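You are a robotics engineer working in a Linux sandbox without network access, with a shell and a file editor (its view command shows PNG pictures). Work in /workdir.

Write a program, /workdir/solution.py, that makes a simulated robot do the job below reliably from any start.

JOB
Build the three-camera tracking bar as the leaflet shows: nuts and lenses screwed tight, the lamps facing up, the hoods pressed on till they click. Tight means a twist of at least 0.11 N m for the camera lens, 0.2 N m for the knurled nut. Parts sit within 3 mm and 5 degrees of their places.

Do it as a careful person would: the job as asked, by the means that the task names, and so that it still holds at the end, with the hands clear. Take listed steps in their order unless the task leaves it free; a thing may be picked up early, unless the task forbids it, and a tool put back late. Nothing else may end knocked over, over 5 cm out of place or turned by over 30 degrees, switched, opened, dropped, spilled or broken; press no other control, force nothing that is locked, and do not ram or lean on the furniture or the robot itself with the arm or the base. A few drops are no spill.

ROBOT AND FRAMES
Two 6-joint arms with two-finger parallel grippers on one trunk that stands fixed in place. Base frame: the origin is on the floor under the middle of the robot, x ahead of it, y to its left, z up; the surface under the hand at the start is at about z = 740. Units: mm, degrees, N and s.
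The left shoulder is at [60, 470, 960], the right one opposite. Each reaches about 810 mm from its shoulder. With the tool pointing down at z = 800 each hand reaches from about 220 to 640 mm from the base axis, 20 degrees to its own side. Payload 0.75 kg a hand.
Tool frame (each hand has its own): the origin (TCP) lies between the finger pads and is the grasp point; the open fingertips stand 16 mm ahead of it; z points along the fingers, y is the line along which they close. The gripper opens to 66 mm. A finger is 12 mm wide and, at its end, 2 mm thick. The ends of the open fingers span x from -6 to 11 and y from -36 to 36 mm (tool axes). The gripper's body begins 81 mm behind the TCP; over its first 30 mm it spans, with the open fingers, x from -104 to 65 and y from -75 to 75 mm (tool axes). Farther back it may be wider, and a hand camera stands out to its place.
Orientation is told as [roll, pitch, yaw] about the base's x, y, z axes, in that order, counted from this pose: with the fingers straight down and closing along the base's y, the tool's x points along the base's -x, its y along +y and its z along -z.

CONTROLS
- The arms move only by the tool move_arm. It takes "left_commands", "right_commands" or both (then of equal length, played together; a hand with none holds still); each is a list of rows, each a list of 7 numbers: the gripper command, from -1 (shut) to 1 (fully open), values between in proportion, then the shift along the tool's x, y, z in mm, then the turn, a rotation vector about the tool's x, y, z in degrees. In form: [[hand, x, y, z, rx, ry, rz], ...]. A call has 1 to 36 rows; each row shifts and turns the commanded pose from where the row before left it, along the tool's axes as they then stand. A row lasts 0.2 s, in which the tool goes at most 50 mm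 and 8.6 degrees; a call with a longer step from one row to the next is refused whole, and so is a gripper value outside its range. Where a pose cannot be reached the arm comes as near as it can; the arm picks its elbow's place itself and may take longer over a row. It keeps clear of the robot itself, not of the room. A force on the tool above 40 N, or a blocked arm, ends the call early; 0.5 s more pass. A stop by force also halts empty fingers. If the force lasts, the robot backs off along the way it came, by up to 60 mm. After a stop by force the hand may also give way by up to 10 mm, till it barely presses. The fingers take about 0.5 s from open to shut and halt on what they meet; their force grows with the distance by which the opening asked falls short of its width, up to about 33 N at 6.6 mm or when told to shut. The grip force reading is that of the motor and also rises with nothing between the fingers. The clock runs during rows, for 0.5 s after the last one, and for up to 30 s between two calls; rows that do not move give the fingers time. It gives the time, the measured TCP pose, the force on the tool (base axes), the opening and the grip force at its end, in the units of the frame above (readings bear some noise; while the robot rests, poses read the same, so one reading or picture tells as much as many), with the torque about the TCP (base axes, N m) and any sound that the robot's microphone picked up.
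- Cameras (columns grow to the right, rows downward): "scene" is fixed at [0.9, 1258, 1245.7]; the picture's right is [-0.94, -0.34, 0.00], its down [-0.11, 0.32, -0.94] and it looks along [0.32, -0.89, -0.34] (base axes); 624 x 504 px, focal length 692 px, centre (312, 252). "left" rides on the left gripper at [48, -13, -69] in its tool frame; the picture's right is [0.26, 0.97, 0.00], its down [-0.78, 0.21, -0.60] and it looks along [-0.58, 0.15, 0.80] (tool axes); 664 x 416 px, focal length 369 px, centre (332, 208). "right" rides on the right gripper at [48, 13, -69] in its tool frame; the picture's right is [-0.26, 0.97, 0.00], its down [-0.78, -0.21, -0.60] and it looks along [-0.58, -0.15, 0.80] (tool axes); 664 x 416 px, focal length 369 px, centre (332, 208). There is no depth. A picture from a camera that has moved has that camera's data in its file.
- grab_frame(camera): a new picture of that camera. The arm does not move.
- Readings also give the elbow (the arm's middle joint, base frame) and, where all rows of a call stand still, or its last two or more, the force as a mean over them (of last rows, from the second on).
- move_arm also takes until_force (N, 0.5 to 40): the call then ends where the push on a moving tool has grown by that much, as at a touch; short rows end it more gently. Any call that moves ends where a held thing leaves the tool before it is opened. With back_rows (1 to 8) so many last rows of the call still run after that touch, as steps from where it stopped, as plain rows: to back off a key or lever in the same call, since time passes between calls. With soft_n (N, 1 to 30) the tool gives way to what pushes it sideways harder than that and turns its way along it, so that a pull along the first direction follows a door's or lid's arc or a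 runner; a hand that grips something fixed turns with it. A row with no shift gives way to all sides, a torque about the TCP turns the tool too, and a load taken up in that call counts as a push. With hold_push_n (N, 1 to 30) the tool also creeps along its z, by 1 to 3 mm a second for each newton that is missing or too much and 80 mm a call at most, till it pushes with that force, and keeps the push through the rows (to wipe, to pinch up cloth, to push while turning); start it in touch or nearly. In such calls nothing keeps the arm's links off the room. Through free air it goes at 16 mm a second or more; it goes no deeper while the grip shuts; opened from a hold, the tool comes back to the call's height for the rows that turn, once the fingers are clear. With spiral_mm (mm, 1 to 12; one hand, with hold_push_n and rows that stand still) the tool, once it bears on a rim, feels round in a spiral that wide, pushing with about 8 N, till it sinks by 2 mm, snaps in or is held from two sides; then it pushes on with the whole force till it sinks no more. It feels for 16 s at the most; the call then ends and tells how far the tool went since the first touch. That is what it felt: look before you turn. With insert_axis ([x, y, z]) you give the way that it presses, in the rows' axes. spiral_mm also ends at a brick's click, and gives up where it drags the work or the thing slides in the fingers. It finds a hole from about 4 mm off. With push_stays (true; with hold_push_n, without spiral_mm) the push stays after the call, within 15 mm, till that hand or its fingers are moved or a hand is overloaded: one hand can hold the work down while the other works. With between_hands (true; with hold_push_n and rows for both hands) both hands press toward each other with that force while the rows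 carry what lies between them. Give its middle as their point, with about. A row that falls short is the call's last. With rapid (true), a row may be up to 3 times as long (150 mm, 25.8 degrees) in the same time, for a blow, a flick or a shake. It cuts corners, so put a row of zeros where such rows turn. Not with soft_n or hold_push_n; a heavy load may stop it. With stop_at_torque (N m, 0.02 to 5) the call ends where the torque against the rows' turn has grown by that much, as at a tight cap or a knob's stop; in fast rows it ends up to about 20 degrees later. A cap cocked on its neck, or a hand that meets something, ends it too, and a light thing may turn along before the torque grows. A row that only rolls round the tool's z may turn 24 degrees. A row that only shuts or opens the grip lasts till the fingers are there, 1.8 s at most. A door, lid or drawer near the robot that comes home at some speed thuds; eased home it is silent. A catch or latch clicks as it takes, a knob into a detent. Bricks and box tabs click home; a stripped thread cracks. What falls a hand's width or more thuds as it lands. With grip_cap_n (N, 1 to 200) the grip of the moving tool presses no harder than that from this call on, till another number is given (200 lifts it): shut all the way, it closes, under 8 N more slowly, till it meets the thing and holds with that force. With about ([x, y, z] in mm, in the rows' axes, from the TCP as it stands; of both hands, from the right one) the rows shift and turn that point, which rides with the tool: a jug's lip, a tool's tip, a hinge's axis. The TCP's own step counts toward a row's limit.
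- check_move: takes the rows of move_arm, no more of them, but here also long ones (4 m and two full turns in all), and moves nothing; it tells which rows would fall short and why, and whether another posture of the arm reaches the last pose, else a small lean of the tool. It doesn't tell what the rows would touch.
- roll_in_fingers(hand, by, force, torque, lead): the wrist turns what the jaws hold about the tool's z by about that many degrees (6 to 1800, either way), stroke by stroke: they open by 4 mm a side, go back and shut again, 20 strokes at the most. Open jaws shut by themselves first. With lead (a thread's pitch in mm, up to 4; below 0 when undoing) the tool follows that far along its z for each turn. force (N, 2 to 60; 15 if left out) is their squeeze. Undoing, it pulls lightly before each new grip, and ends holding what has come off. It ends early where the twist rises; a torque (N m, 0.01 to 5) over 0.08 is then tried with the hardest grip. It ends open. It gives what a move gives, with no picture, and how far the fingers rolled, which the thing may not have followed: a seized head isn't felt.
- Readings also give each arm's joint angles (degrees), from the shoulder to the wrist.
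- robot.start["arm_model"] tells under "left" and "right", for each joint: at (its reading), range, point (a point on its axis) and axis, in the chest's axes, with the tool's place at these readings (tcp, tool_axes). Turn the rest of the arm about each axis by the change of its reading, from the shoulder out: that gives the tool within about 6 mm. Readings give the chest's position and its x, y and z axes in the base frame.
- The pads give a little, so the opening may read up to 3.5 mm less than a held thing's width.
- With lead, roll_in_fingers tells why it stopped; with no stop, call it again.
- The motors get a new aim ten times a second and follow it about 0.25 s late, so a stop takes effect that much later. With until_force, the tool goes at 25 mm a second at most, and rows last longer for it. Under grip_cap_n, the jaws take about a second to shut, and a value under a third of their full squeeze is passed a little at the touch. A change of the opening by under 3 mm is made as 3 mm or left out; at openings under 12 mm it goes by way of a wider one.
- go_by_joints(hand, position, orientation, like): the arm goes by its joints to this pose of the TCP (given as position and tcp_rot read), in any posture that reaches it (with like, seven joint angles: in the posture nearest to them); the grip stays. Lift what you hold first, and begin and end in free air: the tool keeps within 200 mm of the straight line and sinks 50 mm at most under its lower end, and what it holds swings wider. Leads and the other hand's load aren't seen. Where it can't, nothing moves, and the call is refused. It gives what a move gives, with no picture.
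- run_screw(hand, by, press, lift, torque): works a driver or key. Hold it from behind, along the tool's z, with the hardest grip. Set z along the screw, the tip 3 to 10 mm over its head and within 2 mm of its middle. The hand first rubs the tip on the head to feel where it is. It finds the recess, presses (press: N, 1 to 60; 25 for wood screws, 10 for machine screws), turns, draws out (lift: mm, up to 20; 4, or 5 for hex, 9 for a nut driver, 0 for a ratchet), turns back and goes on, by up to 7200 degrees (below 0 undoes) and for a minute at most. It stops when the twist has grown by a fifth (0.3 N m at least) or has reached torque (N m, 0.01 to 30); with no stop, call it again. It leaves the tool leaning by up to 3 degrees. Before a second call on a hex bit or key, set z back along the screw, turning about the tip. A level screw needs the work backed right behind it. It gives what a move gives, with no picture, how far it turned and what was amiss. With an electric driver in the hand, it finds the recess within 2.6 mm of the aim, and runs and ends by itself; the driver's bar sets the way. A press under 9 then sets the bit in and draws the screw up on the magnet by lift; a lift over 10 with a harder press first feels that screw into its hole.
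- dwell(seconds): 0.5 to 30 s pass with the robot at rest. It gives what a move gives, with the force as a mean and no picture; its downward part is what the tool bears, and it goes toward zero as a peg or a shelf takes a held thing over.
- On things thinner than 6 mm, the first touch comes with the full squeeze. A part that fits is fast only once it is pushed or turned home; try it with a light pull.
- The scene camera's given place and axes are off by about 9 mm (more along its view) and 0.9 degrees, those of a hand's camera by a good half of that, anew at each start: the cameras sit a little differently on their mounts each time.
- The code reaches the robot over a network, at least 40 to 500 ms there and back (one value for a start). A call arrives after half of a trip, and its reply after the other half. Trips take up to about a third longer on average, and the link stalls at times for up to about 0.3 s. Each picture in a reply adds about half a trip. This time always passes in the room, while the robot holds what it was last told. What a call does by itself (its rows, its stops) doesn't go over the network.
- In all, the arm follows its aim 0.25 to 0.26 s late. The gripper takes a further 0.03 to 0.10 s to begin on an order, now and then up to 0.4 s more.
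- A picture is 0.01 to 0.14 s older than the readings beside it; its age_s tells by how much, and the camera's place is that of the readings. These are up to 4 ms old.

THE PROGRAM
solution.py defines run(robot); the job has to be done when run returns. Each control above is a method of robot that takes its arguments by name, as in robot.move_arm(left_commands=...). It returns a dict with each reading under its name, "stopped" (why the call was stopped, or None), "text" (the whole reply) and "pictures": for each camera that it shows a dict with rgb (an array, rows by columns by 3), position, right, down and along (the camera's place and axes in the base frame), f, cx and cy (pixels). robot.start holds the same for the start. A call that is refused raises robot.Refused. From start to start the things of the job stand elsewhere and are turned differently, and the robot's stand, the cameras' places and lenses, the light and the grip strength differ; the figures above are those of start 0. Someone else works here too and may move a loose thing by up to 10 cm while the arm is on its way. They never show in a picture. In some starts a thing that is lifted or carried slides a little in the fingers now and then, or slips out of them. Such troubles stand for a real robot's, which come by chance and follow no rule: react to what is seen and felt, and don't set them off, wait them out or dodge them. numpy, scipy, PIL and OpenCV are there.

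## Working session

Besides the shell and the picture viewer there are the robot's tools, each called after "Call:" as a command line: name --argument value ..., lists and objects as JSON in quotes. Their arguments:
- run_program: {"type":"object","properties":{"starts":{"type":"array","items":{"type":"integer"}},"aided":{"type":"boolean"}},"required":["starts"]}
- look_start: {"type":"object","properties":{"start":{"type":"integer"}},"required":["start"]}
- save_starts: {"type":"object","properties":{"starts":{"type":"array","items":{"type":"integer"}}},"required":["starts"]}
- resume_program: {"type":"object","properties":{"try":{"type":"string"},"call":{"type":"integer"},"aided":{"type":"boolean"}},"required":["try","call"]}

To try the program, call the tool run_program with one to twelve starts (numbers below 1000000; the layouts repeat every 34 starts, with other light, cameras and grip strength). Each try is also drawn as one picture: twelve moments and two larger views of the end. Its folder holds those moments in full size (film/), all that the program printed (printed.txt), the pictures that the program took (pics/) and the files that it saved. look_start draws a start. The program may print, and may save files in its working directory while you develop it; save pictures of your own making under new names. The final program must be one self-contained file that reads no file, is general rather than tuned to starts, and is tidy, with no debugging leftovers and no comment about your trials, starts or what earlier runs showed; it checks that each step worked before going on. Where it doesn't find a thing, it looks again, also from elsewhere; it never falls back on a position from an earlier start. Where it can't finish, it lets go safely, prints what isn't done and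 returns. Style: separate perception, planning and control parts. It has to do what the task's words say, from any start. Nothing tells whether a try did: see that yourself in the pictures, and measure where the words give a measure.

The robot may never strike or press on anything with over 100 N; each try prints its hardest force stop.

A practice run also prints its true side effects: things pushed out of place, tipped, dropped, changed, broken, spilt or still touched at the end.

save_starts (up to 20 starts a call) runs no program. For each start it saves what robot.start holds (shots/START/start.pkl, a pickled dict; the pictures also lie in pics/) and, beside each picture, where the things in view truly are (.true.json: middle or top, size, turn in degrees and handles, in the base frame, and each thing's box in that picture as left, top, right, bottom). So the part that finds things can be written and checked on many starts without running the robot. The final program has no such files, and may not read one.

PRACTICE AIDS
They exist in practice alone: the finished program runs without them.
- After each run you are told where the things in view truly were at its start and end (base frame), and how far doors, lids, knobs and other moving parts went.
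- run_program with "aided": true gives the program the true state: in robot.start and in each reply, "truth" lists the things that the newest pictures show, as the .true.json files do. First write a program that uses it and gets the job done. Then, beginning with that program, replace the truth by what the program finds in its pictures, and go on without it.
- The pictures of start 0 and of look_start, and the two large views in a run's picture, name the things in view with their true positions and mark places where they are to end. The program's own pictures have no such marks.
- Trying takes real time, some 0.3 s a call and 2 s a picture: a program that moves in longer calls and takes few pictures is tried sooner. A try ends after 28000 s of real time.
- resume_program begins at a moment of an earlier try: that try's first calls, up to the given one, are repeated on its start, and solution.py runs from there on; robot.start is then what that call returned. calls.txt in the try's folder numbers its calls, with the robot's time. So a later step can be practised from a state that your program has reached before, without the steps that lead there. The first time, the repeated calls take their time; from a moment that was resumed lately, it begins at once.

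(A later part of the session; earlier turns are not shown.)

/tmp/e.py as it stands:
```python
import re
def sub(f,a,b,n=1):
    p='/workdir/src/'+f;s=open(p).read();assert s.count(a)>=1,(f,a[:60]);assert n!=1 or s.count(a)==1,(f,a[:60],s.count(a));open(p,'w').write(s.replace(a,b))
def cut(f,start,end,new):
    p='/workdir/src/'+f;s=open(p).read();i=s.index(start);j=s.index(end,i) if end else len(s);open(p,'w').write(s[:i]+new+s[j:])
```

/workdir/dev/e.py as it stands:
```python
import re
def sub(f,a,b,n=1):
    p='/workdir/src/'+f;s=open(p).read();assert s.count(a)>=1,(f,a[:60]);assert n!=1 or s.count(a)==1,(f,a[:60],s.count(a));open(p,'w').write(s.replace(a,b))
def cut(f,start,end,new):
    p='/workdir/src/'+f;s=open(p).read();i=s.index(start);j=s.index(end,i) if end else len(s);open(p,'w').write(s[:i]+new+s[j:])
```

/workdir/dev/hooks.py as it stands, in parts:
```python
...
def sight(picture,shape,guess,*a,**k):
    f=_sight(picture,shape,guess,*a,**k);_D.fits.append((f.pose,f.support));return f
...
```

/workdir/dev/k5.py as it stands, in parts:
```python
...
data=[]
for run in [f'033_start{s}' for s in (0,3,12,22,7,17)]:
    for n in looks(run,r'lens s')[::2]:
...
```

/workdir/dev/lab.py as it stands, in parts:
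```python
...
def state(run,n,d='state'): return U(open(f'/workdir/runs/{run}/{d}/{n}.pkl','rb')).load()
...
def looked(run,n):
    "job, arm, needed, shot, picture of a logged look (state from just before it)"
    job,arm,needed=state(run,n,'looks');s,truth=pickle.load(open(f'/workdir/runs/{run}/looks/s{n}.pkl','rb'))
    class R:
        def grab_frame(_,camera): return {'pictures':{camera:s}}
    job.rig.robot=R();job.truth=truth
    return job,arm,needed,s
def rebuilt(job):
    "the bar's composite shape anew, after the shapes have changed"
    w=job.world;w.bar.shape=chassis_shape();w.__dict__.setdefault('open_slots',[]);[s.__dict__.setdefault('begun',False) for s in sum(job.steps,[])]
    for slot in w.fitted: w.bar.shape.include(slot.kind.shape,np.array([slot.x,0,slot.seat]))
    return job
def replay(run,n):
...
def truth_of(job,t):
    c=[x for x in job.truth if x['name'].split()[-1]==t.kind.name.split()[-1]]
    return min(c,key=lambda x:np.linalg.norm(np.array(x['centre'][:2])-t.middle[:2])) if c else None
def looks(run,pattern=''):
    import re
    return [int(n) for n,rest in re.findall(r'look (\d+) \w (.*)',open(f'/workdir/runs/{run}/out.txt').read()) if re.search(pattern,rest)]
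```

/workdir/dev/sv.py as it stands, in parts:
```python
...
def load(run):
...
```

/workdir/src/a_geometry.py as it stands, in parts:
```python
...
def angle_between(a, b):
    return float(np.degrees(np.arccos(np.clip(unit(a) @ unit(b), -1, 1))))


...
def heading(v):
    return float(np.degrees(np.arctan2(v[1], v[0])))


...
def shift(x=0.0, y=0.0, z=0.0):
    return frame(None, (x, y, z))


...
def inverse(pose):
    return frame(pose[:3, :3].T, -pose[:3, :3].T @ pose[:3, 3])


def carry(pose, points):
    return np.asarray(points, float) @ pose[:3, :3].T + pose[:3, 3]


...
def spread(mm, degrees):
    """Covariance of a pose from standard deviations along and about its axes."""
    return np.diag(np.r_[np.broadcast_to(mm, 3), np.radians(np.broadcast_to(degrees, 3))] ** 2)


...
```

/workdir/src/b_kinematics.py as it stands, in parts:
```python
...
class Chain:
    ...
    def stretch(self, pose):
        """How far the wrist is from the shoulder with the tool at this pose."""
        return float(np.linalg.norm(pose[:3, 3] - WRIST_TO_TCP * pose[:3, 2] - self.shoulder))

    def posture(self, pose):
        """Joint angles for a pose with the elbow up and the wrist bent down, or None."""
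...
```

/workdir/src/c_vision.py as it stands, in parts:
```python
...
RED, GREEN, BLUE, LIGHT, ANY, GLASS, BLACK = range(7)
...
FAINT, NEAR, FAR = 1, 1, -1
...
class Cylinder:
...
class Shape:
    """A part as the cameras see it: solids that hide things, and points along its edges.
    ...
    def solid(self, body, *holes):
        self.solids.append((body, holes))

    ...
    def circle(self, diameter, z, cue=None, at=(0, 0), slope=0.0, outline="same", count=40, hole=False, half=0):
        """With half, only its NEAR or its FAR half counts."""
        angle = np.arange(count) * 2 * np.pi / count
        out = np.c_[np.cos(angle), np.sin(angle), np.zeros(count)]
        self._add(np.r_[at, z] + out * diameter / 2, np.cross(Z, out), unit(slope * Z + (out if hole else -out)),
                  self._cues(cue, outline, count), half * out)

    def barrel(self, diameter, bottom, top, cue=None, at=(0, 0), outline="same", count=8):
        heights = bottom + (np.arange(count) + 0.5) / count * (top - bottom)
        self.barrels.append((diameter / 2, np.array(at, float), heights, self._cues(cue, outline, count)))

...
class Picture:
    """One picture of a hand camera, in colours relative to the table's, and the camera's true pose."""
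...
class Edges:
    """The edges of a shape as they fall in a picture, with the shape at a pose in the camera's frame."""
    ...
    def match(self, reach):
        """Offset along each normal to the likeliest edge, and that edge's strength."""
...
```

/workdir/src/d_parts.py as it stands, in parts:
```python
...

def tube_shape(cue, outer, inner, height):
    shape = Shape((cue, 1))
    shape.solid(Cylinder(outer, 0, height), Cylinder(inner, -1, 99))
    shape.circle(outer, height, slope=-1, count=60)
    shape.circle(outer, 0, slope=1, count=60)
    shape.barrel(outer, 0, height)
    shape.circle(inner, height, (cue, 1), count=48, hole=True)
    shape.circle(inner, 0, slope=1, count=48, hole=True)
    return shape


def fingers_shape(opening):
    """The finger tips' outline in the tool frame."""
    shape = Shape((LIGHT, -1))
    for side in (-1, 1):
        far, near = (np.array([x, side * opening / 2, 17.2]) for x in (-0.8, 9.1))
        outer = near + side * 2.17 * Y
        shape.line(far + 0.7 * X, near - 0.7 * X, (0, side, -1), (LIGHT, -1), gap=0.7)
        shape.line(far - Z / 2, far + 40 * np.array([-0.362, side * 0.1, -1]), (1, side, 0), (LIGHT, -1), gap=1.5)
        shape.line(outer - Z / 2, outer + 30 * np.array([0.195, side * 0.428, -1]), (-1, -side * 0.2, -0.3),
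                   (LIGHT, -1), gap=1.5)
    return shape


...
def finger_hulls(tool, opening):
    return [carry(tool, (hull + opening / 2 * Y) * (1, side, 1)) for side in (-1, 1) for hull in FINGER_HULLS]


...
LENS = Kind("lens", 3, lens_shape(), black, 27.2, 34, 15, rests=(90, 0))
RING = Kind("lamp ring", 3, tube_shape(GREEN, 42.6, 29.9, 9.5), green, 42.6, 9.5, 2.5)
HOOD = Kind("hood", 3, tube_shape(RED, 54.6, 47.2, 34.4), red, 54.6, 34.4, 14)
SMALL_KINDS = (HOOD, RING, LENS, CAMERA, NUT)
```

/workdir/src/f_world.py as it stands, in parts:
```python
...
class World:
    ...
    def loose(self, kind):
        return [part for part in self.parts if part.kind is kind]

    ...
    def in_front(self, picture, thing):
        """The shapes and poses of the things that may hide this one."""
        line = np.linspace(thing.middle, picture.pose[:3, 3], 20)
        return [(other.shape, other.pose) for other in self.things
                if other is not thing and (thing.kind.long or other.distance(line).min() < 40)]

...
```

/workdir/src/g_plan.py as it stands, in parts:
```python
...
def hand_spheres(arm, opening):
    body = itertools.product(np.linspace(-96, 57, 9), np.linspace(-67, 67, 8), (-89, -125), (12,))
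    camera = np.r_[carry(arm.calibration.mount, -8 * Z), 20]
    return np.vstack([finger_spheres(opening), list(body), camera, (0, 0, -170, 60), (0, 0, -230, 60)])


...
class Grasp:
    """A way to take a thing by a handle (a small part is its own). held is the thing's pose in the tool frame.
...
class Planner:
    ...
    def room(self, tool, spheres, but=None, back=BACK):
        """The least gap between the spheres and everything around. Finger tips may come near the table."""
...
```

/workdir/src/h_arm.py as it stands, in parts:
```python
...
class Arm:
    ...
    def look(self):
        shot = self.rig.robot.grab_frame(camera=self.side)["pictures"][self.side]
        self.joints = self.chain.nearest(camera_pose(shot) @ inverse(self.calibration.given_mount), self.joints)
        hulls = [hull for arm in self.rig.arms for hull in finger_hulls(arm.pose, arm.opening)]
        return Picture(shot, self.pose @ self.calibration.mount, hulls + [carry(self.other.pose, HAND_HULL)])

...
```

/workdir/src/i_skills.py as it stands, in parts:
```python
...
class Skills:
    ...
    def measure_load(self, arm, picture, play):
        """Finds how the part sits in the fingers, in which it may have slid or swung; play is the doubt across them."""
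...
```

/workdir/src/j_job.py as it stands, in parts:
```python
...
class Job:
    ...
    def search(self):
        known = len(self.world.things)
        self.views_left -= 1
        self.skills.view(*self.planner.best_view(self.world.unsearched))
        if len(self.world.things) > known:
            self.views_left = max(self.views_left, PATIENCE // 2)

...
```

View /workdir/view/m.png

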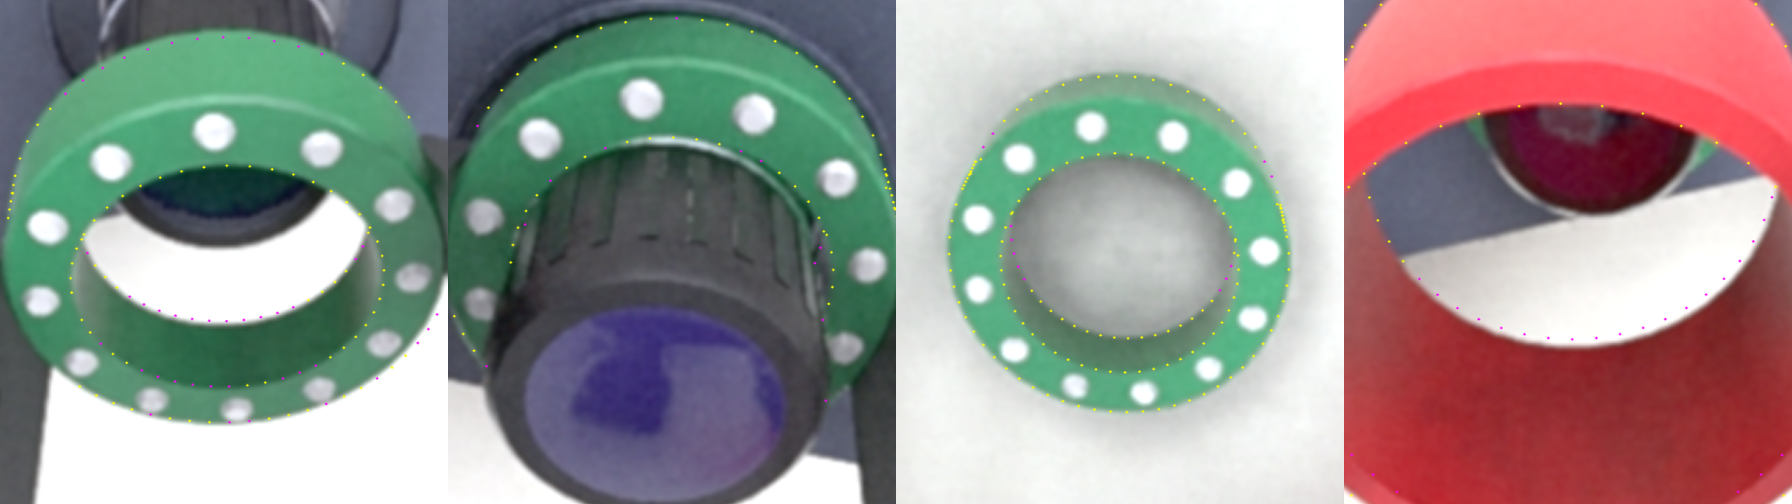

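```bash
cd /workdir/dev; cat > k6.py <<'E'
from lab import *
name=sys.argv[1];KIND={'ring':RING,'hood':HOOD}[name];cue={'ring':GREEN,'hood':RED}[name]
data=[]
for run in [f'033_start{s}' for s in (3,22)]:
    for n in looks(run,name+r' s'):
        job,arm,needed,s,err,fits=replay(run,n)
        part=needed[-1] if needed else arm.load
        if part is None or part.kind is not KIND or err: continue
        pic=Picture(s,arm.pose@arm.calibration.mount,finger_hulls(arm.pose,arm.opening))
        T=truth_of(job,part);dz=job.world.bar.pose[2,3]-740 if len(needed)>1 else 0
        data.append((pic,part.pose,job.world.in_front(pic,part),part is arm.load,part.pose[2,3]>780,T['centre'][2]+dz))
print(len(data))
def shape(p):
    sh = Shape((cue, 1))
    sh.solid(Cylinder(p['o'], 0, p['h']), Cylinder(p['i'], -1, 99))
    sh.circle(p['o'], p['h'], slope=-1, count=60)
    sh.circle(p['of'], 0, slope=1, count=60)
    sh.barrel(p['o'], 0, p['h'])
    sh.circle(p['i'], p['h'], (cue, 1, FAINT), count=48, hole=True)
    sh.circle(p['if'], 0, slope=1, count=48, hole=True)
    return sh
def score(p,show=False):
    sh=shape(p);r=[]
    for pic,pose,hid,held,up,z in data:
        f=sight(pic,sh,pose,spread((3,3,3),(2,2,2) if held else (.4,.4,4)),hidden_by=hid,reaches=(5,3,3))
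        e=Edges(pic,sh,inverse(pic.pose)@f.pose,[(a,inverse(pic.pose)@b) for a,b in hid]);o,c=e.match(3)
        r.append((f.support,(np.exp(-(o/1.0)**2)*(2*c).clip(0,1)).mean(),carry(f.pose,p['h']/2*Z)[2]-z,held,up))
    r=np.array(r)
    if show:
        for nm,m in (('held',r[:,3]>0),('bar',(r[:,3]==0)&(r[:,4]>0)),('table',(r[:,3]+r[:,4])==0)): print(nm,m.sum(),r[m,:3].mean(0).round(3).tolist(),r[m,0].min().round(2),r[m,2].std().round(2))
    return r[:,1].mean()
p={'ring':dict(o=42.6,of=42.6,i=29.9,h=9.5),'hood':dict(o=54.6,of=54.6,i=47.2,h=34.4)}[name];p['if']=p['i']
best=score(p,1)
for st in (.4,.2):
    for k in list(p)[1:]:
        for d in (st,-st):
            ok=False
            while True:
                q=dict(p);q[k]+=d;s=score(q)
                if s>best: best,p,ok=s,q,True
                else: break
            if ok: break
    print({k:round(v,1) for k,v in p.items()},best,flush=True)
score(p,1)
E
(python k6.py ring > /tmp/r.txt &  python k6.py hood > /tmp/h.txt; wait); cat /tmp/r.txt /tmp/h.txt; python -c "
import json,glob
f=glob.glob('/workdir/shots/0/pics/*scene*.true.json')[0]
d=json.load(open(f))
d=d if isinstance(d,list) else d.get('things',d)
for t in d: print({k:v for k,v in t.items() if k in('name','size','foot_top_z')})
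" | sort -u
```

```text
58
held 41 [0.847, 0.584, 0.347] 0.72 0.69
bar 6 [0.827, 0.671, 1.068] 0.77 0.64
table 11 [0.903, 0.763, -1.107] 0.82 0.77
{'o': 42.6, 'of': 43.4, 'i': 29.5, 'h': 9.5, 'if': 30.3} 0.6994008675482005
{'o': 42.6, 'of': 43.0, 'i': 29.5, 'h': 10.1, 'if': 30.3} 0.7426969079941224
held 41 [0.94, 0.71, -0.203] 0.78 0.72
bar 6 [0.953, 0.783, 0.716] 0.89 0.65
table 11 [0.935, 0.842, -1.042] 0.89 0.83
48
held 20 [0.89, 0.664, 0.566] 0.78 0.53
bar 18 [0.941, 0.785, 1.098] 0.86 0.44
table 10 [0.961, 0.807, 0.474] 0.94 0.66
{'o': 54.6, 'of': 55.0, 'i': 47.2, 'h': 33.6, 'if': 48.0} 0.7770269775767824
{'o': 54.6, 'of': 54.8, 'i': 47.2, 'h': 34.8, 'if': 48.0} 0.7966637734087646
held 20 [0.969, 0.728, 0.206] 0.91 0.51
bar 18 [0.996, 0.83, 0.812] 0.98 0.41
table 10 [0.989, 0.874, 0.157] 0.97 0.69
{'name': 'camera lens', 'size': [28.0, 28.0, 34.0], 'foot_top_z': [740.0, 768.0]}
{'name': 'knurled nut', 'size': [27.0, 27.0, 16.0], 'foot_top_z': [740.0, 756.0]}
{'name': 'lamp ring', 'size': [43.0, 43.0, 11.0], 'foot_top_z': [740.0, 751.0]}
{'name': 'lens hood', 'size': [55.0, 55.0, 36.0], 'foot_top_z': [740.0, 776.0]}
{'name': 'tracker camera', 'size': [34.0, 34.0, 37.0], 'foot_top_z': [740.0, 777.0]}
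{'name': 'tracker chassis', 'size': [420.0, 68.0, 60.0], 'foot_top_z': [740.0, 800.0]}
{'name': 'tracker cover', 'size': [410.0, 58.0, 36.0], 'foot_top_z': [740.0, 776.0]}
```

```bash
cd /workdir; for s in 0 3 12 22 7 17; do echo "--- $s"; grep -A9 "MOVE.* lens .*lean [-0-9]* .*down" runs/033_start$s/out.txt | grep -v "settle\|^--\|== call" | cut -c1-200 | head -28; done
```

```text
--- 0
  MOVE left lens [325.7 155.  754.5] lean -20 twist 0 yaw -124 -> down [281.8  40.  760.7] yaw -100
    look 390 l lens s0.94 [325.9 158.7 756.2] y-124.0 t89.9 |T [324.0, 156.0, 754.0] y-124.0 t90
    taken open 27.0 off [ 0.7 -0.5 -0.6] F [-0.5 -1.1  2.7]
    look 396 l lens s0.90 [282.7  38.8 789.4] y-100.1 t24.0 |T [280.0, 38.0, 789.0] y79.0 t25
      press 3 [-66.4 140.3   6.1] -> [-67.2 140.    6. ] F [-0.7 -1.7  7.6]
    - gone lens(stale) s0.90 [283.5  35.3 763.5] y-99.3 t0.0 |T [284.0, 53.0, 757.0] y80.0 t0
    + new lens s0.00 [287.5  53.5 758.2] y3.0 t0.3 |T [284.0, 53.0, 757.0] y80.0 t0
    look 402 l lens(stale) s0.90 [283.5  35.3 763.5] y-99.3 t0.0 |T [284.0, 53.0, 757.0] y80.0 t0
  SETBACK <run_path>.Setback: the lens is not seen where it should be
--- 3
  MOVE left lens [374.3 118.8 754.3] lean -30 twist 0 yaw 44 -> down [375.3 320.  759.5] yaw 20
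    - gone lens(stale) s0.00 [374.3 118.8 754.3] y43.9 t89.8 |T [344.0, 74.0, 754.0] y133.0 t90
    look 43 l lens(stale) s0.00 [374.3 118.8 754.3] y43.9 t89.8 |T [344.0, 74.0, 754.0] y133.0 t90
  SETBACK <run_path>.Setback: the lens is not seen where it should be
    + new lens s0.00 [341.9  78.2 753.6] y44.1 t90.0 |T [344.0, 74.0, 754.0] y133.0 t90
    look 45 l 
  MOVE left chassis [460.7  34.7 748.5] lean 0 twist 0.0 yaw -1 -> drag [437.   40.  748.5] yaw 0
    look 47 l chassis s0.80 [460.7  35.5 748.3] y89.0 t0.3 |T [459.0, 32.0, 770.0] y-91.0 t0
  MOVE left lens [343.2  79.5 754.5] lean -20 twist 0 yaw 44 -> down [300.3  20.  760.7] yaw -100
    look 464 l lens s0.79 [344.8  77.5 757.5] y43.3 t90.0 |T [344.0, 74.0, 754.0] y133.0 t90
    taken open 26.4 off [-0.   0.6  0.5] F [-0.1  0.7  0.3]
    look 471 l lens s0.97 [297.6  21.4 786.5] y-100.1 t26.9 |T [297.0, 18.0, 784.0] y67.0 t27
      press 3 [-14.9 131.2   8. ] -> [-16.1 130.3   7.8] F [ 2.3 -3.3  6.2]
    look 477 l lens(stale) s0.97 [303.2  16.1 764.9] y-98.9 t0.0 |T [304.0, 26.0, 757.0] y68.0 t0
  SETBACK <run_path>.Setback: the lens is not seen where it should be
    + new lens s0.00 [302.5  30.8 757.1] y0.5 t0.1 |T [304.0, 26.0, 757.0] y68.0 t0
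  MOVE left lens [436.4 457.  752.9] lean -30 twist 0 yaw 15 -> down [435.3 460.  759.5] yaw -40
    look 569 l lens s0.77 [439.2 458.1 754.3] y14.9 t90.1 |T [441.0, 455.0, 754.0] y14.0 t90
    taken open 26.7 off [-0.8 -0.6  0.8] F [6.  0.6 0.3]
    look 576 l lens s0.88 [429.8 461.7 789.9] y140.0 t15.8 |T [430.0, 458.0, 789.0] y140.0 t16
      press 3 [420.3  -2.3   5. ] -> [420.1  -3.2   4.7] F [ 0.1 -0.3  3. ]
    look 582 l lens s0.95 [427.4 467.1 759.6] y140.5 t0.2 |T [428.0, 463.0, 757.0] y140.0 t0
  MOVE left lens [427.4 467.1 759.6] lean 0 twist 0 yaw 5 -> ('slot', 160.0) [432.4 203.8 800.9] yaw -0
    look 584 l lens s0.84 [425.8 465.5 758.8] y140.5 t0.2 |T [428.0, 463.0, 757.0] y140.0 t0
  MOVE left lens [355.6 222.1 755.8] lean 0 twist 0 yaw -28 -> down [330.3 220.  753.4] yaw -80
    look 672 l lens s0.74 [354.2 221.6 755.2] y151.1 t90.0 |T [354.0, 219.0, 754.0] y151.0 t90
    taken open 26.7 off [1.1 0.6 0.7] F [ 1.7 -0.2  4.4]
    look 677 l lens s0.82 [328.1 218.6 780.3] y100.7 t89.2 |T [329.0, 215.0, 779.0] y-88.0 t90
--- 12
  MOVE right lens [324.5  19.5 757.6] lean -20 twist 0 yaw -23 -> down [326.7   0.  760.7] yaw 80
    look 457 r lens s0.91 [325.1  20.7 758.3] y-22.4 t90.0 |T [322.0, 24.0, 754.0] y-22.0 t90
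    taken open 26.7 off [ 0.4 -1.4  2.5] F [1.  0.9 0.3]
    look 466 r lens s0.89 [326.1   0.3 793.5] y80.3 t26.0 |T [320.0, 3.0, 792.0] y-101.0 t27
      press 3 [ 40.9 106.8   5.4] -> [ 41.6 105.9   5.2] F [-2.1 -3.2  7.8]
    - gone lens(stale) s0.89 [329.9   1.5 763.5] y79.6 t0.0 |T [317.0, -9.0, 757.0] y-100.0 t0
    + new lens s0.00 [323.2 -11.7 759.9] y2.5 t0.2 |T [317.0, -9.0, 757.0] y-100.0 t0
    look 472 r lens(stale) s0.89 [329.9   1.5 763.5] y79.6 t0.0 |T [317.0, -9.0, 757.0] y-100.0 t0
  SETBACK <run_path>.Setback: the lens is not seen where it should be
  MOVE left lens [469.3 217.4 753.3] lean -20 twist 0 yaw -76 -> down [326.7   0.  760.7] yaw -80
    look 560 l lens s0.94 [469.5 216.2 755.8] y-76.4 t90.0 |T [466.0, 222.0, 754.0] y-76.0 t90
    taken open 26.7 off [ 0.9  0.2 -1.3] F [ 9.9 -5.9  0.5]
    look 569 l lens s0.99 [322.9  -1.9 786.6] y-80.5 t25.1 |T [322.0, 6.0, 784.0] y98.0 t26
      press 3 [61.1 98.1  5.7] -> [59.8 97.2  6. ] F [ 0.4 -1.4  7.4]
    look 575 l lens s0.78 [331.2   9.1 761.8] y-79.1 t0.4 |T [331.0, 16.0, 757.0] y99.0 t0
  MOVE right lens [331.2   9.1 761.8] lean 0 twist 0 yaw 56 -> ('slot', 0.0) [429.  -57.  805.5] yaw 0
    look 578 r lens s0.78 [332.7  10.5 761.2] y-77.3 t0.1 |T [331.0, 16.0, 757.0] y99.0 t0
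--- 22
  MOVE left lens [343.9 151.5 754.7] lean -30 twist 0 yaw -127 -> down [263.   40.  759.5] yaw -100
    look 393 l lens s0.80 [346.6 153.  754.5] y-127.2 t90.1 |T [347.0, 159.0, 754.0] y-127.0 t90
    taken open 26.7 off [-2.  -0.   0.6] F [ 1.4 -2.4 -0.1]
    look 401 l lens s0.94 [263.   44.2 783. ] y-100.2 t15.5 |T [262.0, 49.0, 782.0] y81.0 t16
      press 3 [101.5 160.9   4.1] -> [100.5 160.4   4.2] F [ 1.8 -1.6  6.3]
    look 407 l lens s0.93 [268.6  46.5 759. ] y-99.9 t0.2 |T [268.0, 51.0, 757.0] y80.0 t0
  MOVE right lens [268.6  46.5 759. ] lean 0 twist 0 yaw 65 -> ('slot', -160.0) [ 429.1 -215.4  802.3] yaw -0
    look 410 r lens s0.71 [265.5  45.5 759.7] y-99.9 t0.2 |T [268.0, 51.0, 757.0] y80.0 t0
  MOVE left lens [386.7 343.8 754. ] lean -30 twist 0 yaw -23 -> down [263.   40.  759.5] yaw -100
    look 494 l lens s0.92 [388.9 342.5 757.4] y-24.1 t89.9 |T [388.0, 348.0, 754.0] y-24.0 t90
    taken open 26.7 off [-1.2 -1.6 -2.2] F [ 2.6 -0.5  0.2]
    look 502 l lens s0.90 [262.2  41.6 781. ] y-100.5 t15.4 |T [262.0, 47.0, 780.0] y78.0 t17
      press 3 [ 94.5 160.2   4.9] -> [ 93.9 159.3   4.6] F [ 1.6 -0.7  5.7]
    look 508 l lens s0.94 [272.7  47.9 758.8] y-99.3 t0.2 |T [272.0, 53.0, 757.0] y77.0 t0
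  MOVE right lens [272.7  47.9 758.8] lean 0 twist 0 yaw 66 -> ('slot', 0.0) [427.9 -39.3 801.6] yaw 0
    look 511 r lens s0.73 [269.3  46.8 759.5] y-99.3 t0.2 |T [272.0, 53.0, 757.0] y77.0 t0
  MOVE left lens [402.8 395.6 755.6] lean -30 twist 0 yaw -264 -> down [398.  400.  759.5] yaw -60
    look 640 l lens s0.81 [403.5 395.2 755.9] y95.9 t90.1 |T [402.0, 402.0, 754.0] y96.0 t90
    taken open 26.7 off [-0.5 -0.4  1.2] F [-3.3 -0.8  1.9]
    look 645 l lens s0.94 [396.2 402.9 783.9] y-60.5 t15.6 |T [393.0, 406.0, 783.0] y121.0 t16
      press 3 [460.2  29.7   3.7] -> [460.1  29.6   3.7] F [ 2.3 -0.8  6.3]
    look 651 l lens s0.92 [393.6 408.4 758.9] y-60.9 t0.2 |T [390.0, 410.0, 757.0] y120.0 t0
  MOVE left lens [393.6 408.4 758.9] lean 0 twist 0 yaw -16 -> ('slot', 160.0) [425.3 104.8 801.3] yaw -0
    look 653 l lens s0.72 [390.8 405.6 758.9] y-60.9 t0.1 |T [390.0, 410.0, 757.0] y120.0 t0
--- 7
  MOVE left lens [345.  314.7 754.2] lean -30 twist 0 yaw -20 -> down [308.4 -60.  759.5] yaw -80
    look 450 l lens s0.80 [347.5 315.4 757.6] y-20.4 t90.0 |T [346.0, 318.0, 754.0] y-21.0 t90
    taken open 26.6 off [-1.6  0.4 -0.1] F [ 3.1 -1.5  0.4]
    look 459 l lens s0.87 [310.7 -55.  776.4] y-79.3 t17.0 |T [308.0, -54.0, 777.0] y100.0 t17
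      press 3 [-12.6 120.5   3.9] -> [-13.6 120.3   3.7] F [-1.7  3.   9.2]
    look 465 l lens s0.95 [308.  -52.  758.1] y-80.9 t0.1 |T [305.0, -51.0, 757.0] y98.0 t0
  MOVE left lens [308.  -52.  758.1] lean 10 twist 0 yaw -66 -> ('slot', 160.0) [433.4 121.7 798.9] yaw -0
    look 467 l lens s0.80 [306.1 -50.2 760. ] y-80.9 t0.1 |T [305.0, -51.0, 757.0] y98.0 t0
--- 17
  MOVE left lens [326.5 129.5 755.8] lean -20 twist 0 yaw 40 -> down [306.2  20.  760.7] yaw -100
    look 456 l lens s0.87 [328.9 127.4 757.4] y39.5 t90.0 |T [326.0, 131.0, 754.0] y40.0 t90
    taken open 26.6 off [0.4 0.2 0.2] F [ 2.4 -1.7  3.7]
    look 462 l lens s1.00 [305.7  22.2 784.7] y-99.1 t25.5 |T [303.0, 21.0, 786.0] y79.0 t25
      press 3 [ 57.3 128.    6.6] -> [ 56.3 127.5   6.5] F [-1.5  0.9  8.9]
    - gone lens(stale) s1.00 [305.6  15.6 762.1] y-99.3 t0.0 |T [306.0, 31.0, 757.0] y78.0 t0
    + new lens s0.00 [309.8  33.2 757.4] y0.2 t0.2 |T [306.0, 31.0, 757.0] y78.0 t0
    look 468 l lens(stale) s1.00 [305.6  15.6 762.1] y-99.3 t0.0 |T [306.0, 31.0, 757.0] y78.0 t0
  SETBACK <run_path>.Setback: the lens is not seen where it should be
  MOVE left lens [607.1 284.3 753.5] lean -20 twist 0 yaw -107 -> down [306.2  20.  760.7] yaw -100
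    look 557 l lens s0.93 [603.6 285.3 757.4] y-114.1 t89.9 |T [602.0, 283.0, 754.0] y-114.0 t90
    taken open 27.0 off [ 0.3 -1.2  0.6] F [ 3.5 -0.7 -0.4]
    look 566 l lens s0.95 [308.1  25.  788.2] y-99.8 t26.3 |T [305.0, 24.0, 789.0] y78.0 t26
      press 3 [ 60.1 128.3   6.5] -> [ 59.2 127.9   6.6] F [ 1.1 -0.4  8.6]
    - gone lens(stale) s0.95 [305.7  19.3 761.6] y-100.4 t0.0 |T [305.0, 33.0, 757.0] y82.0 t0
    + new lens s0.00 [308.5  34.9 757.4] y-2.3 t0.2 |T [305.0, 33.0, 757.0] y82.0 t0
    look 572 l lens(stale) s0.95 [305.7  19.3 761.6] y-100.4 t0.0 |T [305.0, 33.0, 757.0] y82.0 t0
  SETBACK <run_path>.Setback: the lens is not seen where it should be
```

```bash
cd /workdir/dev; python - <<'E'
from e import *
cut('d_parts.py','def tube_shape','def fingers_shape','''def tube_shape(cue, outer, inner, height):
    shape = Shape((cue, 1))
    shape.solid(Cylinder(outer, 0, height), Cylinder(inner, -1, 99))
    shape.circle(outer, height, slope=-1, count=60)
    shape.circle(outer + 0.3, 0, slope=1, count=60)
    shape.barrel(outer, 0, height)
    shape.circle(inner, height, (cue, 1, FAINT), count=48, hole=True)
    shape.circle(inner + 0.8, 0, slope=1, count=48, hole=True)
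    return shape


''')
sub('d_parts.py','tube_shape(GREEN, 42.6, 29.9, 9.5), green, 42.6, 9.5, 2.5)','tube_shape(GREEN, 42.6, 29.5, 10.1), green, 42.6, 10.1, 3)')
sub('d_parts.py','tube_shape(RED, 54.6, 47.2, 34.4), red, 54.6, 34.4, 14)','tube_shape(RED, 54.6, 47.2, 34.8), red, 54.6, 34.8, 14)')
E
grep -n "== call\|MOVE" ../runs/033_start17/out.txt | sed -n 38,62p | cut -c1-170; cat simplan.py
```

```text
320:  MOVE left lens [607.1 284.3 753.5] lean -20 twist 0 yaw -107 -> down [306.2  20.  760.7] yaw -100
330:== call 572 t 1071 real 1591 step lens x2 missing []
331:  MOVE right lens [308.5  34.9 757.4] lean 0 twist 0 yaw 58 -> ('slot', 0.0) [434.7 -31.2 800.1] yaw -0
347:== call 596 t 1117 real 1657 step lens x2 missing []
374:== call 661 t 1234 real 1861 step lens x1 missing []
375:  MOVE right hood [ 322.1 -203.3  759.2] lean 0 twist 0 yaw 45 -> down [ 546.2 -320.   757.2] yaw 20
382:== call 674 t 1264 real 1905 step lens x1 missing []
383:  MOVE right hood [ 544.5 -319.5  758.1] lean 0 twist 0 yaw 21 -> down [ 591.2 -360.   757.2] yaw 20
390:== call 688 t 1290 real 1948 step lens x1 missing []
391:  MOVE right hood [ 589.7 -359.4  757.9] lean 0 twist 0 yaw 5 -> down [ 606.2 -420.   757.2] yaw 0
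398:== call 702 t 1315 real 1986 step lens x1 missing []
399:  MOVE right hood [ 392.8 -324.8  759.2] lean 0 twist 0 yaw 31 -> down [ 471.2 -320.   757.2] yaw 20
406:== call 716 t 1341 real 2023 step lens x1 missing []
407:  MOVE right hood [ 467.6 -320.6  758. ] lean 0 twist 0 yaw 20 -> down [ 411.2 -340.   757.2] yaw 20
414:== call 729 t 1363 real 2056 step lens x1 missing []
415:  MOVE right hood [ 410.2 -339.   758. ] lean 0 twist 0 yaw 20 -> down [ 471.2 -320.   757.2] yaw 20
422:== call 742 t 1385 real 2091 step lens x1 missing []
423:  MOVE right hood [ 471.5 -320.1  758. ] lean 0 twist 0 yaw 20 -> down [ 426.2 -360.   757.2] yaw 20
430:== call 755 t 1407 real 2122 step lens x1 missing []
431:  MOVE right hood [ 424.3 -361.   757.9] lean 0 twist 0 yaw 20 -> down [ 486.2 -320.   757.2] yaw 20
438:== call 768 t 1431 real 2153 step lens x1 missing []
439:  MOVE right hood [ 489.  -319.1  757.9] lean 0 twist 0 yaw 19 -> down [ 426.2 -340.   757.2] yaw 20
446:== call 781 t 1453 real 2184 step lens x1 missing []
447:  MOVE right hood [ 425.5 -340.9  757.8] lean 0 twist 0 yaw 20 -> down [ 486.2 -320.   757.2] yaw 20
454:== call 795 t 1476 real 2216 step lens x1 missing []
"offline: run the job's planning on the true layouts with ideal skills"
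import os,sys;sys.path.insert(0,"/workdir/dev");os.chdir("/workdir")
from dv import *
from j_job import *
from layouts import things
KINDS={'chassis':CHASSIS,'cover':COVER,'camera':CAMERA,'nut':NUT,'lens':LENS,'ring':RING,'hood':HOOD}
class FakeRobot:
    def __init__(s,n): s.start=pickle.load(open(f'shots/{n}/start.pkl','rb'))
class Fake:
    def __init__(s,job): s.j=job;s.w=job.world;s.log=[];s.grasp=None;s.holder=None
    def make(s,m):
        s.grasp=g=m.grasp
        if m.drags: s.drag(g,m.tool@g.held)
        elif m.slot: s.insert(g.arm,m.slot,m.tool[:3,:3])
        else: s.put_down(g.arm,m.tool)
    def tag(s,g): return f'{g.thing.kind.name[-4:]}{g.arm.side[0].upper()}{g.lean}'+(f't{g.twist}' if g.twist else '')
    def insert(s,arm,slot,R):
        g=s.grasp;g.thing.pose=slot.tool(s.w.bar,g.held,R,slot.landing)@g.held;s.log.append('I:'+s.tag(g))
    def put_down(s,arm,tool):
        g=s.grasp;p=g.thing;a=p.middle;ly=p.lying;p.pose=tool@g.held;p.pose=p.kind.resting(p.middle,heading(p.pose[:3,2]),90) if p.lying else p.kind.resting(p.middle,heading(p.levelled()[:3,0]),180*(p.tilt>90))
        s.log.append(('R:' if ly and not p.lying else 'S:')+s.tag(g)+f'({a[0]:.0f},{a[1]:.0f}>{p.middle[0]:.0f},{p.middle[1]:.0f})')
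    def drag(s,g,end): g.thing.pose=end;s.log.append('D:'+s.tag(g)+f'>{end[0,3]:.0f},{end[1,3]:.0f}')
    def fasten(s,part,slot):
        a=s.j.planner.server(slot);o=slot.pose(s.w.bar,slot.grip+35)[:3,3];assert a.chain.stretch(frame(hand_axes(0),o))<592
def make(n):
    job=Job(FakeRobot(n));job.skills=Fake(job);w=job.world
    for t in things(n):
        k=KINDS.get(t['name'].split()[-1])
        if k is CHASSIS: w.bar.pose=truepose(t)
        elif k: w.add(Thing(k,truepose(t)),None)
    job.views_left=0;job.search=lambda:setattr(job,'views_left',0)
    return job
if __name__=='__main__':
    for n in map(int,sys.argv[1:]):
        job=make(n);t0=time.time();res='ok'
        import signal
        def alarm(*a): raise KeyboardInterrupt('time')
        signal.signal(signal.SIGALRM,alarm);signal.alarm(25)
        try: job.build()
        except (Stuck,KeyboardInterrupt,TypeError) as e: res='STUCK '+str(e)
        signal.alarm(0);L=job.skills.log
        if res!='ok': print('   left',[(p.kind.name[-4:],*p.middle[:2].round().tolist(),round(heading(p.pose[:3,2 if p.lying else 0]))) for p in job.world.parts],'nx',job.world.nearest_x)
        print(n,res,len(L),f'{time.time()-t0:.0f}s',[k.name for k in job.world.missing()],' '.join(L[:30]) if os.environ.get('V') or res!='ok' else ''.join(l[0] for l in L),flush=True)
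```

```bash
cd /workdir/dev; cat > k7.py <<'E'
from lab import *
job=rebuilt(state('033_start17',661));w=job.world;P=job.planner
for t in w.things: print(t.kind.name,t.middle,round(heading(t.pose[:3,2 if t.lying else 0])))
part=w.loose(LENS)[0];arm=job.rig.arms[0]
for yaw in heading(part.pose[:3,2])+np.array([0,180]):
  for tw in (-40,-28,28,40,90,-90):
    for lean in (20,30,40,50):
        g=Grasp(arm,part,part,yaw,lean,tw);sp=hand_spheres(arm,g.opening)
        if arm.chain.stretch(g.planned)<600: print(round(yaw),tw,lean,round(arm.chain.stretch(g.planned)),round(P.room(g.planned,sp,part),1),[None if (q:=arm.posture(g.planned@shift(z=-b))) is None else np.degrees(q) for b in (0,45)])
E
python k7.py
```

```text
chassis [430.1 -39.  746.9] 88
lens [683.1 221.4 754.3] 86
hood [ 322.1 -203.3  759.4] 0
hood [ 392.8 -324.8  759.4] 1
lamp ring [ 510.2 -407.6  744.1] -1
hood [ 344.1 -425.   757.5] -1
lamp ring [ 410.1 -516.6  745.1] -1
lamp ring [ 295.9 -291.8  745. ] 1
86 -90 30 575 12.3 [array([ 25.1,  62.9,  48.4, -16.3,  41.3,  27.8]), array([ 25.9,  53.4,  59.7, -17.4,  39.8,  29.6])]
86 -90 40 549 12.3 [array([ 26.2,  58.4,  62.2, -33.9,  25.2,  45.4]), array([ 27.4,  49.1,  73.7, -37.7,  23.9,  50.3])]
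86 -90 50 527 6.3 [array([ 27.3,  57. ,  71. , -75.3,  17.1,  86.9]), array([ 28.8,  48.1,  83.2, -85.1,  17.6,  98.2])]
266 28 40 586 2.2 [None, array([ 10.7,  59.4,  52.8,  41.3,  51.3, -79.4])]
266 28 50 574 1.4 [array([ 11. ,  67. ,  49.6,  57.1,  47.3, -92. ]), array([  8. ,  58.8,  60.6,  59.1,  48.2, -97.1])]
266 40 30 588 4.3 [array([ 16.8,  67.3,  39.5,  21.8,  51.1, -50.1]), array([ 15.4,  57.6,  51.3,  23. ,  49.7, -52.8])]
266 40 40 566 3.6 [array([ 14.9,  62.4,  53.7,  39.3,  38.5, -67.5]), array([ 13. ,  53.5,  64.8,  41.9,  38. , -71.8])]
266 40 50 549 2.9 [array([ 13.2,  61.1,  62. ,  63.9,  33.3, -91.9]), array([ 10.7,  52.7,  73.4,  67.7,  34.1, -98.1])]
266 90 30 575 12.3 [array([ 25.1,  62.9,  48.4, -16.3,  41.3,  27.8]), array([ 25.9,  53.4,  59.7, -17.4,  39.8,  29.6])]
266 90 40 549 12.3 [array([ 26.2,  58.4,  62.2, -33.9,  25.2,  45.4]), array([ 27.4,  49.1,  73.7, -37.7,  23.9,  50.3])]
266 90 50 527 6.3 [array([ 27.3,  57. ,  71. , -75.3,  17.1,  86.9]), array([ 28.8,  48.1,  83.2, -85.1,  17.6,  98.2])]
```

```bash
cd /workdir; python - <<'E'
import re,glob
for f in sorted(glob.glob('runs/03[23]_start*/out.txt')):
    cur=None
    for l in open(f):
        if 'FASTEN' in l or l.startswith('=='):
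            if cur and len(cur)>1: print(f.split('/')[1],*cur)
            cur=[l.split()[1]] if 'FASTEN' in l else None
        elif cur is not None:
            m=re.search(r'stroke (-?\d+) stop (\w+)',l)
            if m: cur.append(str(int(m[1])+160)+('!' if m[2]=='True' else ''))
            m=re.search(r'tighten ([\d.-]+).*net (\[.*?\])',l)
            if m: cur.append(f'T{m[1]}/{len(eval(m[2]))}')
E
```

```text
033_start0 nut 320 320 320 319 320 320 276! T0.33/3
033_start0 nut 319 320 320 319 320 319 284! T0.34/3
033_start12 nut 320 319 320 320 319 319 302! T0.38/3
033_start12 nut 319 88! T0.10/9 320 319 320 319 319 164! T0.32/3
033_start12 lens 320 320 320 127! T0.32/3
033_start17 nut 320 320 319 319 319 319 285! T0.35/7
033_start17 nut 320 320 320 320 320 319 320 50! T0.40/3
033_start17 lens 320 320 320 139! T0.27/2
033_start17 lens 319 319 319 126! T0.22/3
033_start22 nut 320 319 319 320 320 319 304! T0.34/3
033_start22 nut 319 320 320 320 320 319 303! T0.32/4
033_start22 lens 319 320 319 125! T0.30/2
033_start22 lens 320 320 320 146! T0.32/2
033_start22 lens 319 320 319 145! T0.20/2
033_start22 lens 13! T0.35/3
033_start3 nut 319 320 320 320 320 319 295! T0.26/9
033_start3 nut 319 319 320 320 320 320 278! T0.32/3
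033_start3 lens 320 320 319 129! T0.24/3
033_start3 lens 320 320 319 156! T0.34/3
033_start3 lens 320 320 320 134! T0.26/2
033_start7 nut 320 320 319 320 320 320 286! T0.34/8
033_start7 nut 319 319 319 320 320 320 281! T0.34/4
```

```bash
cd /workdir/dev; cat > k8.py <<'E'
from lab import *
import re
for run in sys.argv[1:]:
    out=[]
    for n in looks(run):
        job,arm,needed,s=looked(run,n)
        H=job.skills.holder
        if H is None or H is not arm: continue
        h0=H.held.copy();part=H.load;rebuilt(job);part.shape=part.kind.shape
        pic=H.look();part.pose=H.pose@H.held;job.skills.measure_load(H,pic,.6)
        mid=part.kind.height/2*Z
        d=carry(H.held,mid)-carry(h0,mid);a=angle_between(H.held[:3,2],h0[:3,2])
        out.append((n,part.kind.name[-4:],d,a,part.fresh))
    print(run,len(out),[(n,k,d.round().tolist(),round(a),f) for n,k,d,a,f in out if np.linalg.norm(d)>3.2 or a>5 or not f])
E
(python k8.py 033_start0 033_start3 033_start12 > /tmp/a & python k8.py 033_start22 033_start7 033_start17 > /tmp/b; wait); cat /tmp/a /tmp/b
```

```text
033_start0 22 [(115, 'mera', [-3.0, -0.0, 2.0], 1, True), (414, 'lens', [-1.0, 0.0, 3.0], 1, True)]
033_start3 55 [(709, 'lens', [-2.0, -0.0, 5.0], 1, True)]
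033_start12 27 [(326, 'nut', [3.0, -0.0, -2.0], 2, True), (587, 'lens', [-2.0, 0.0, 4.0], 1, True)]
033_start22 67 [(1058, 'hood', [1.0, -0.0, 6.0], 2, True)]
033_start7 24 [(472, 'lens', [0.0, -0.0, 4.0], 1, True)]
033_start17 121 []
```

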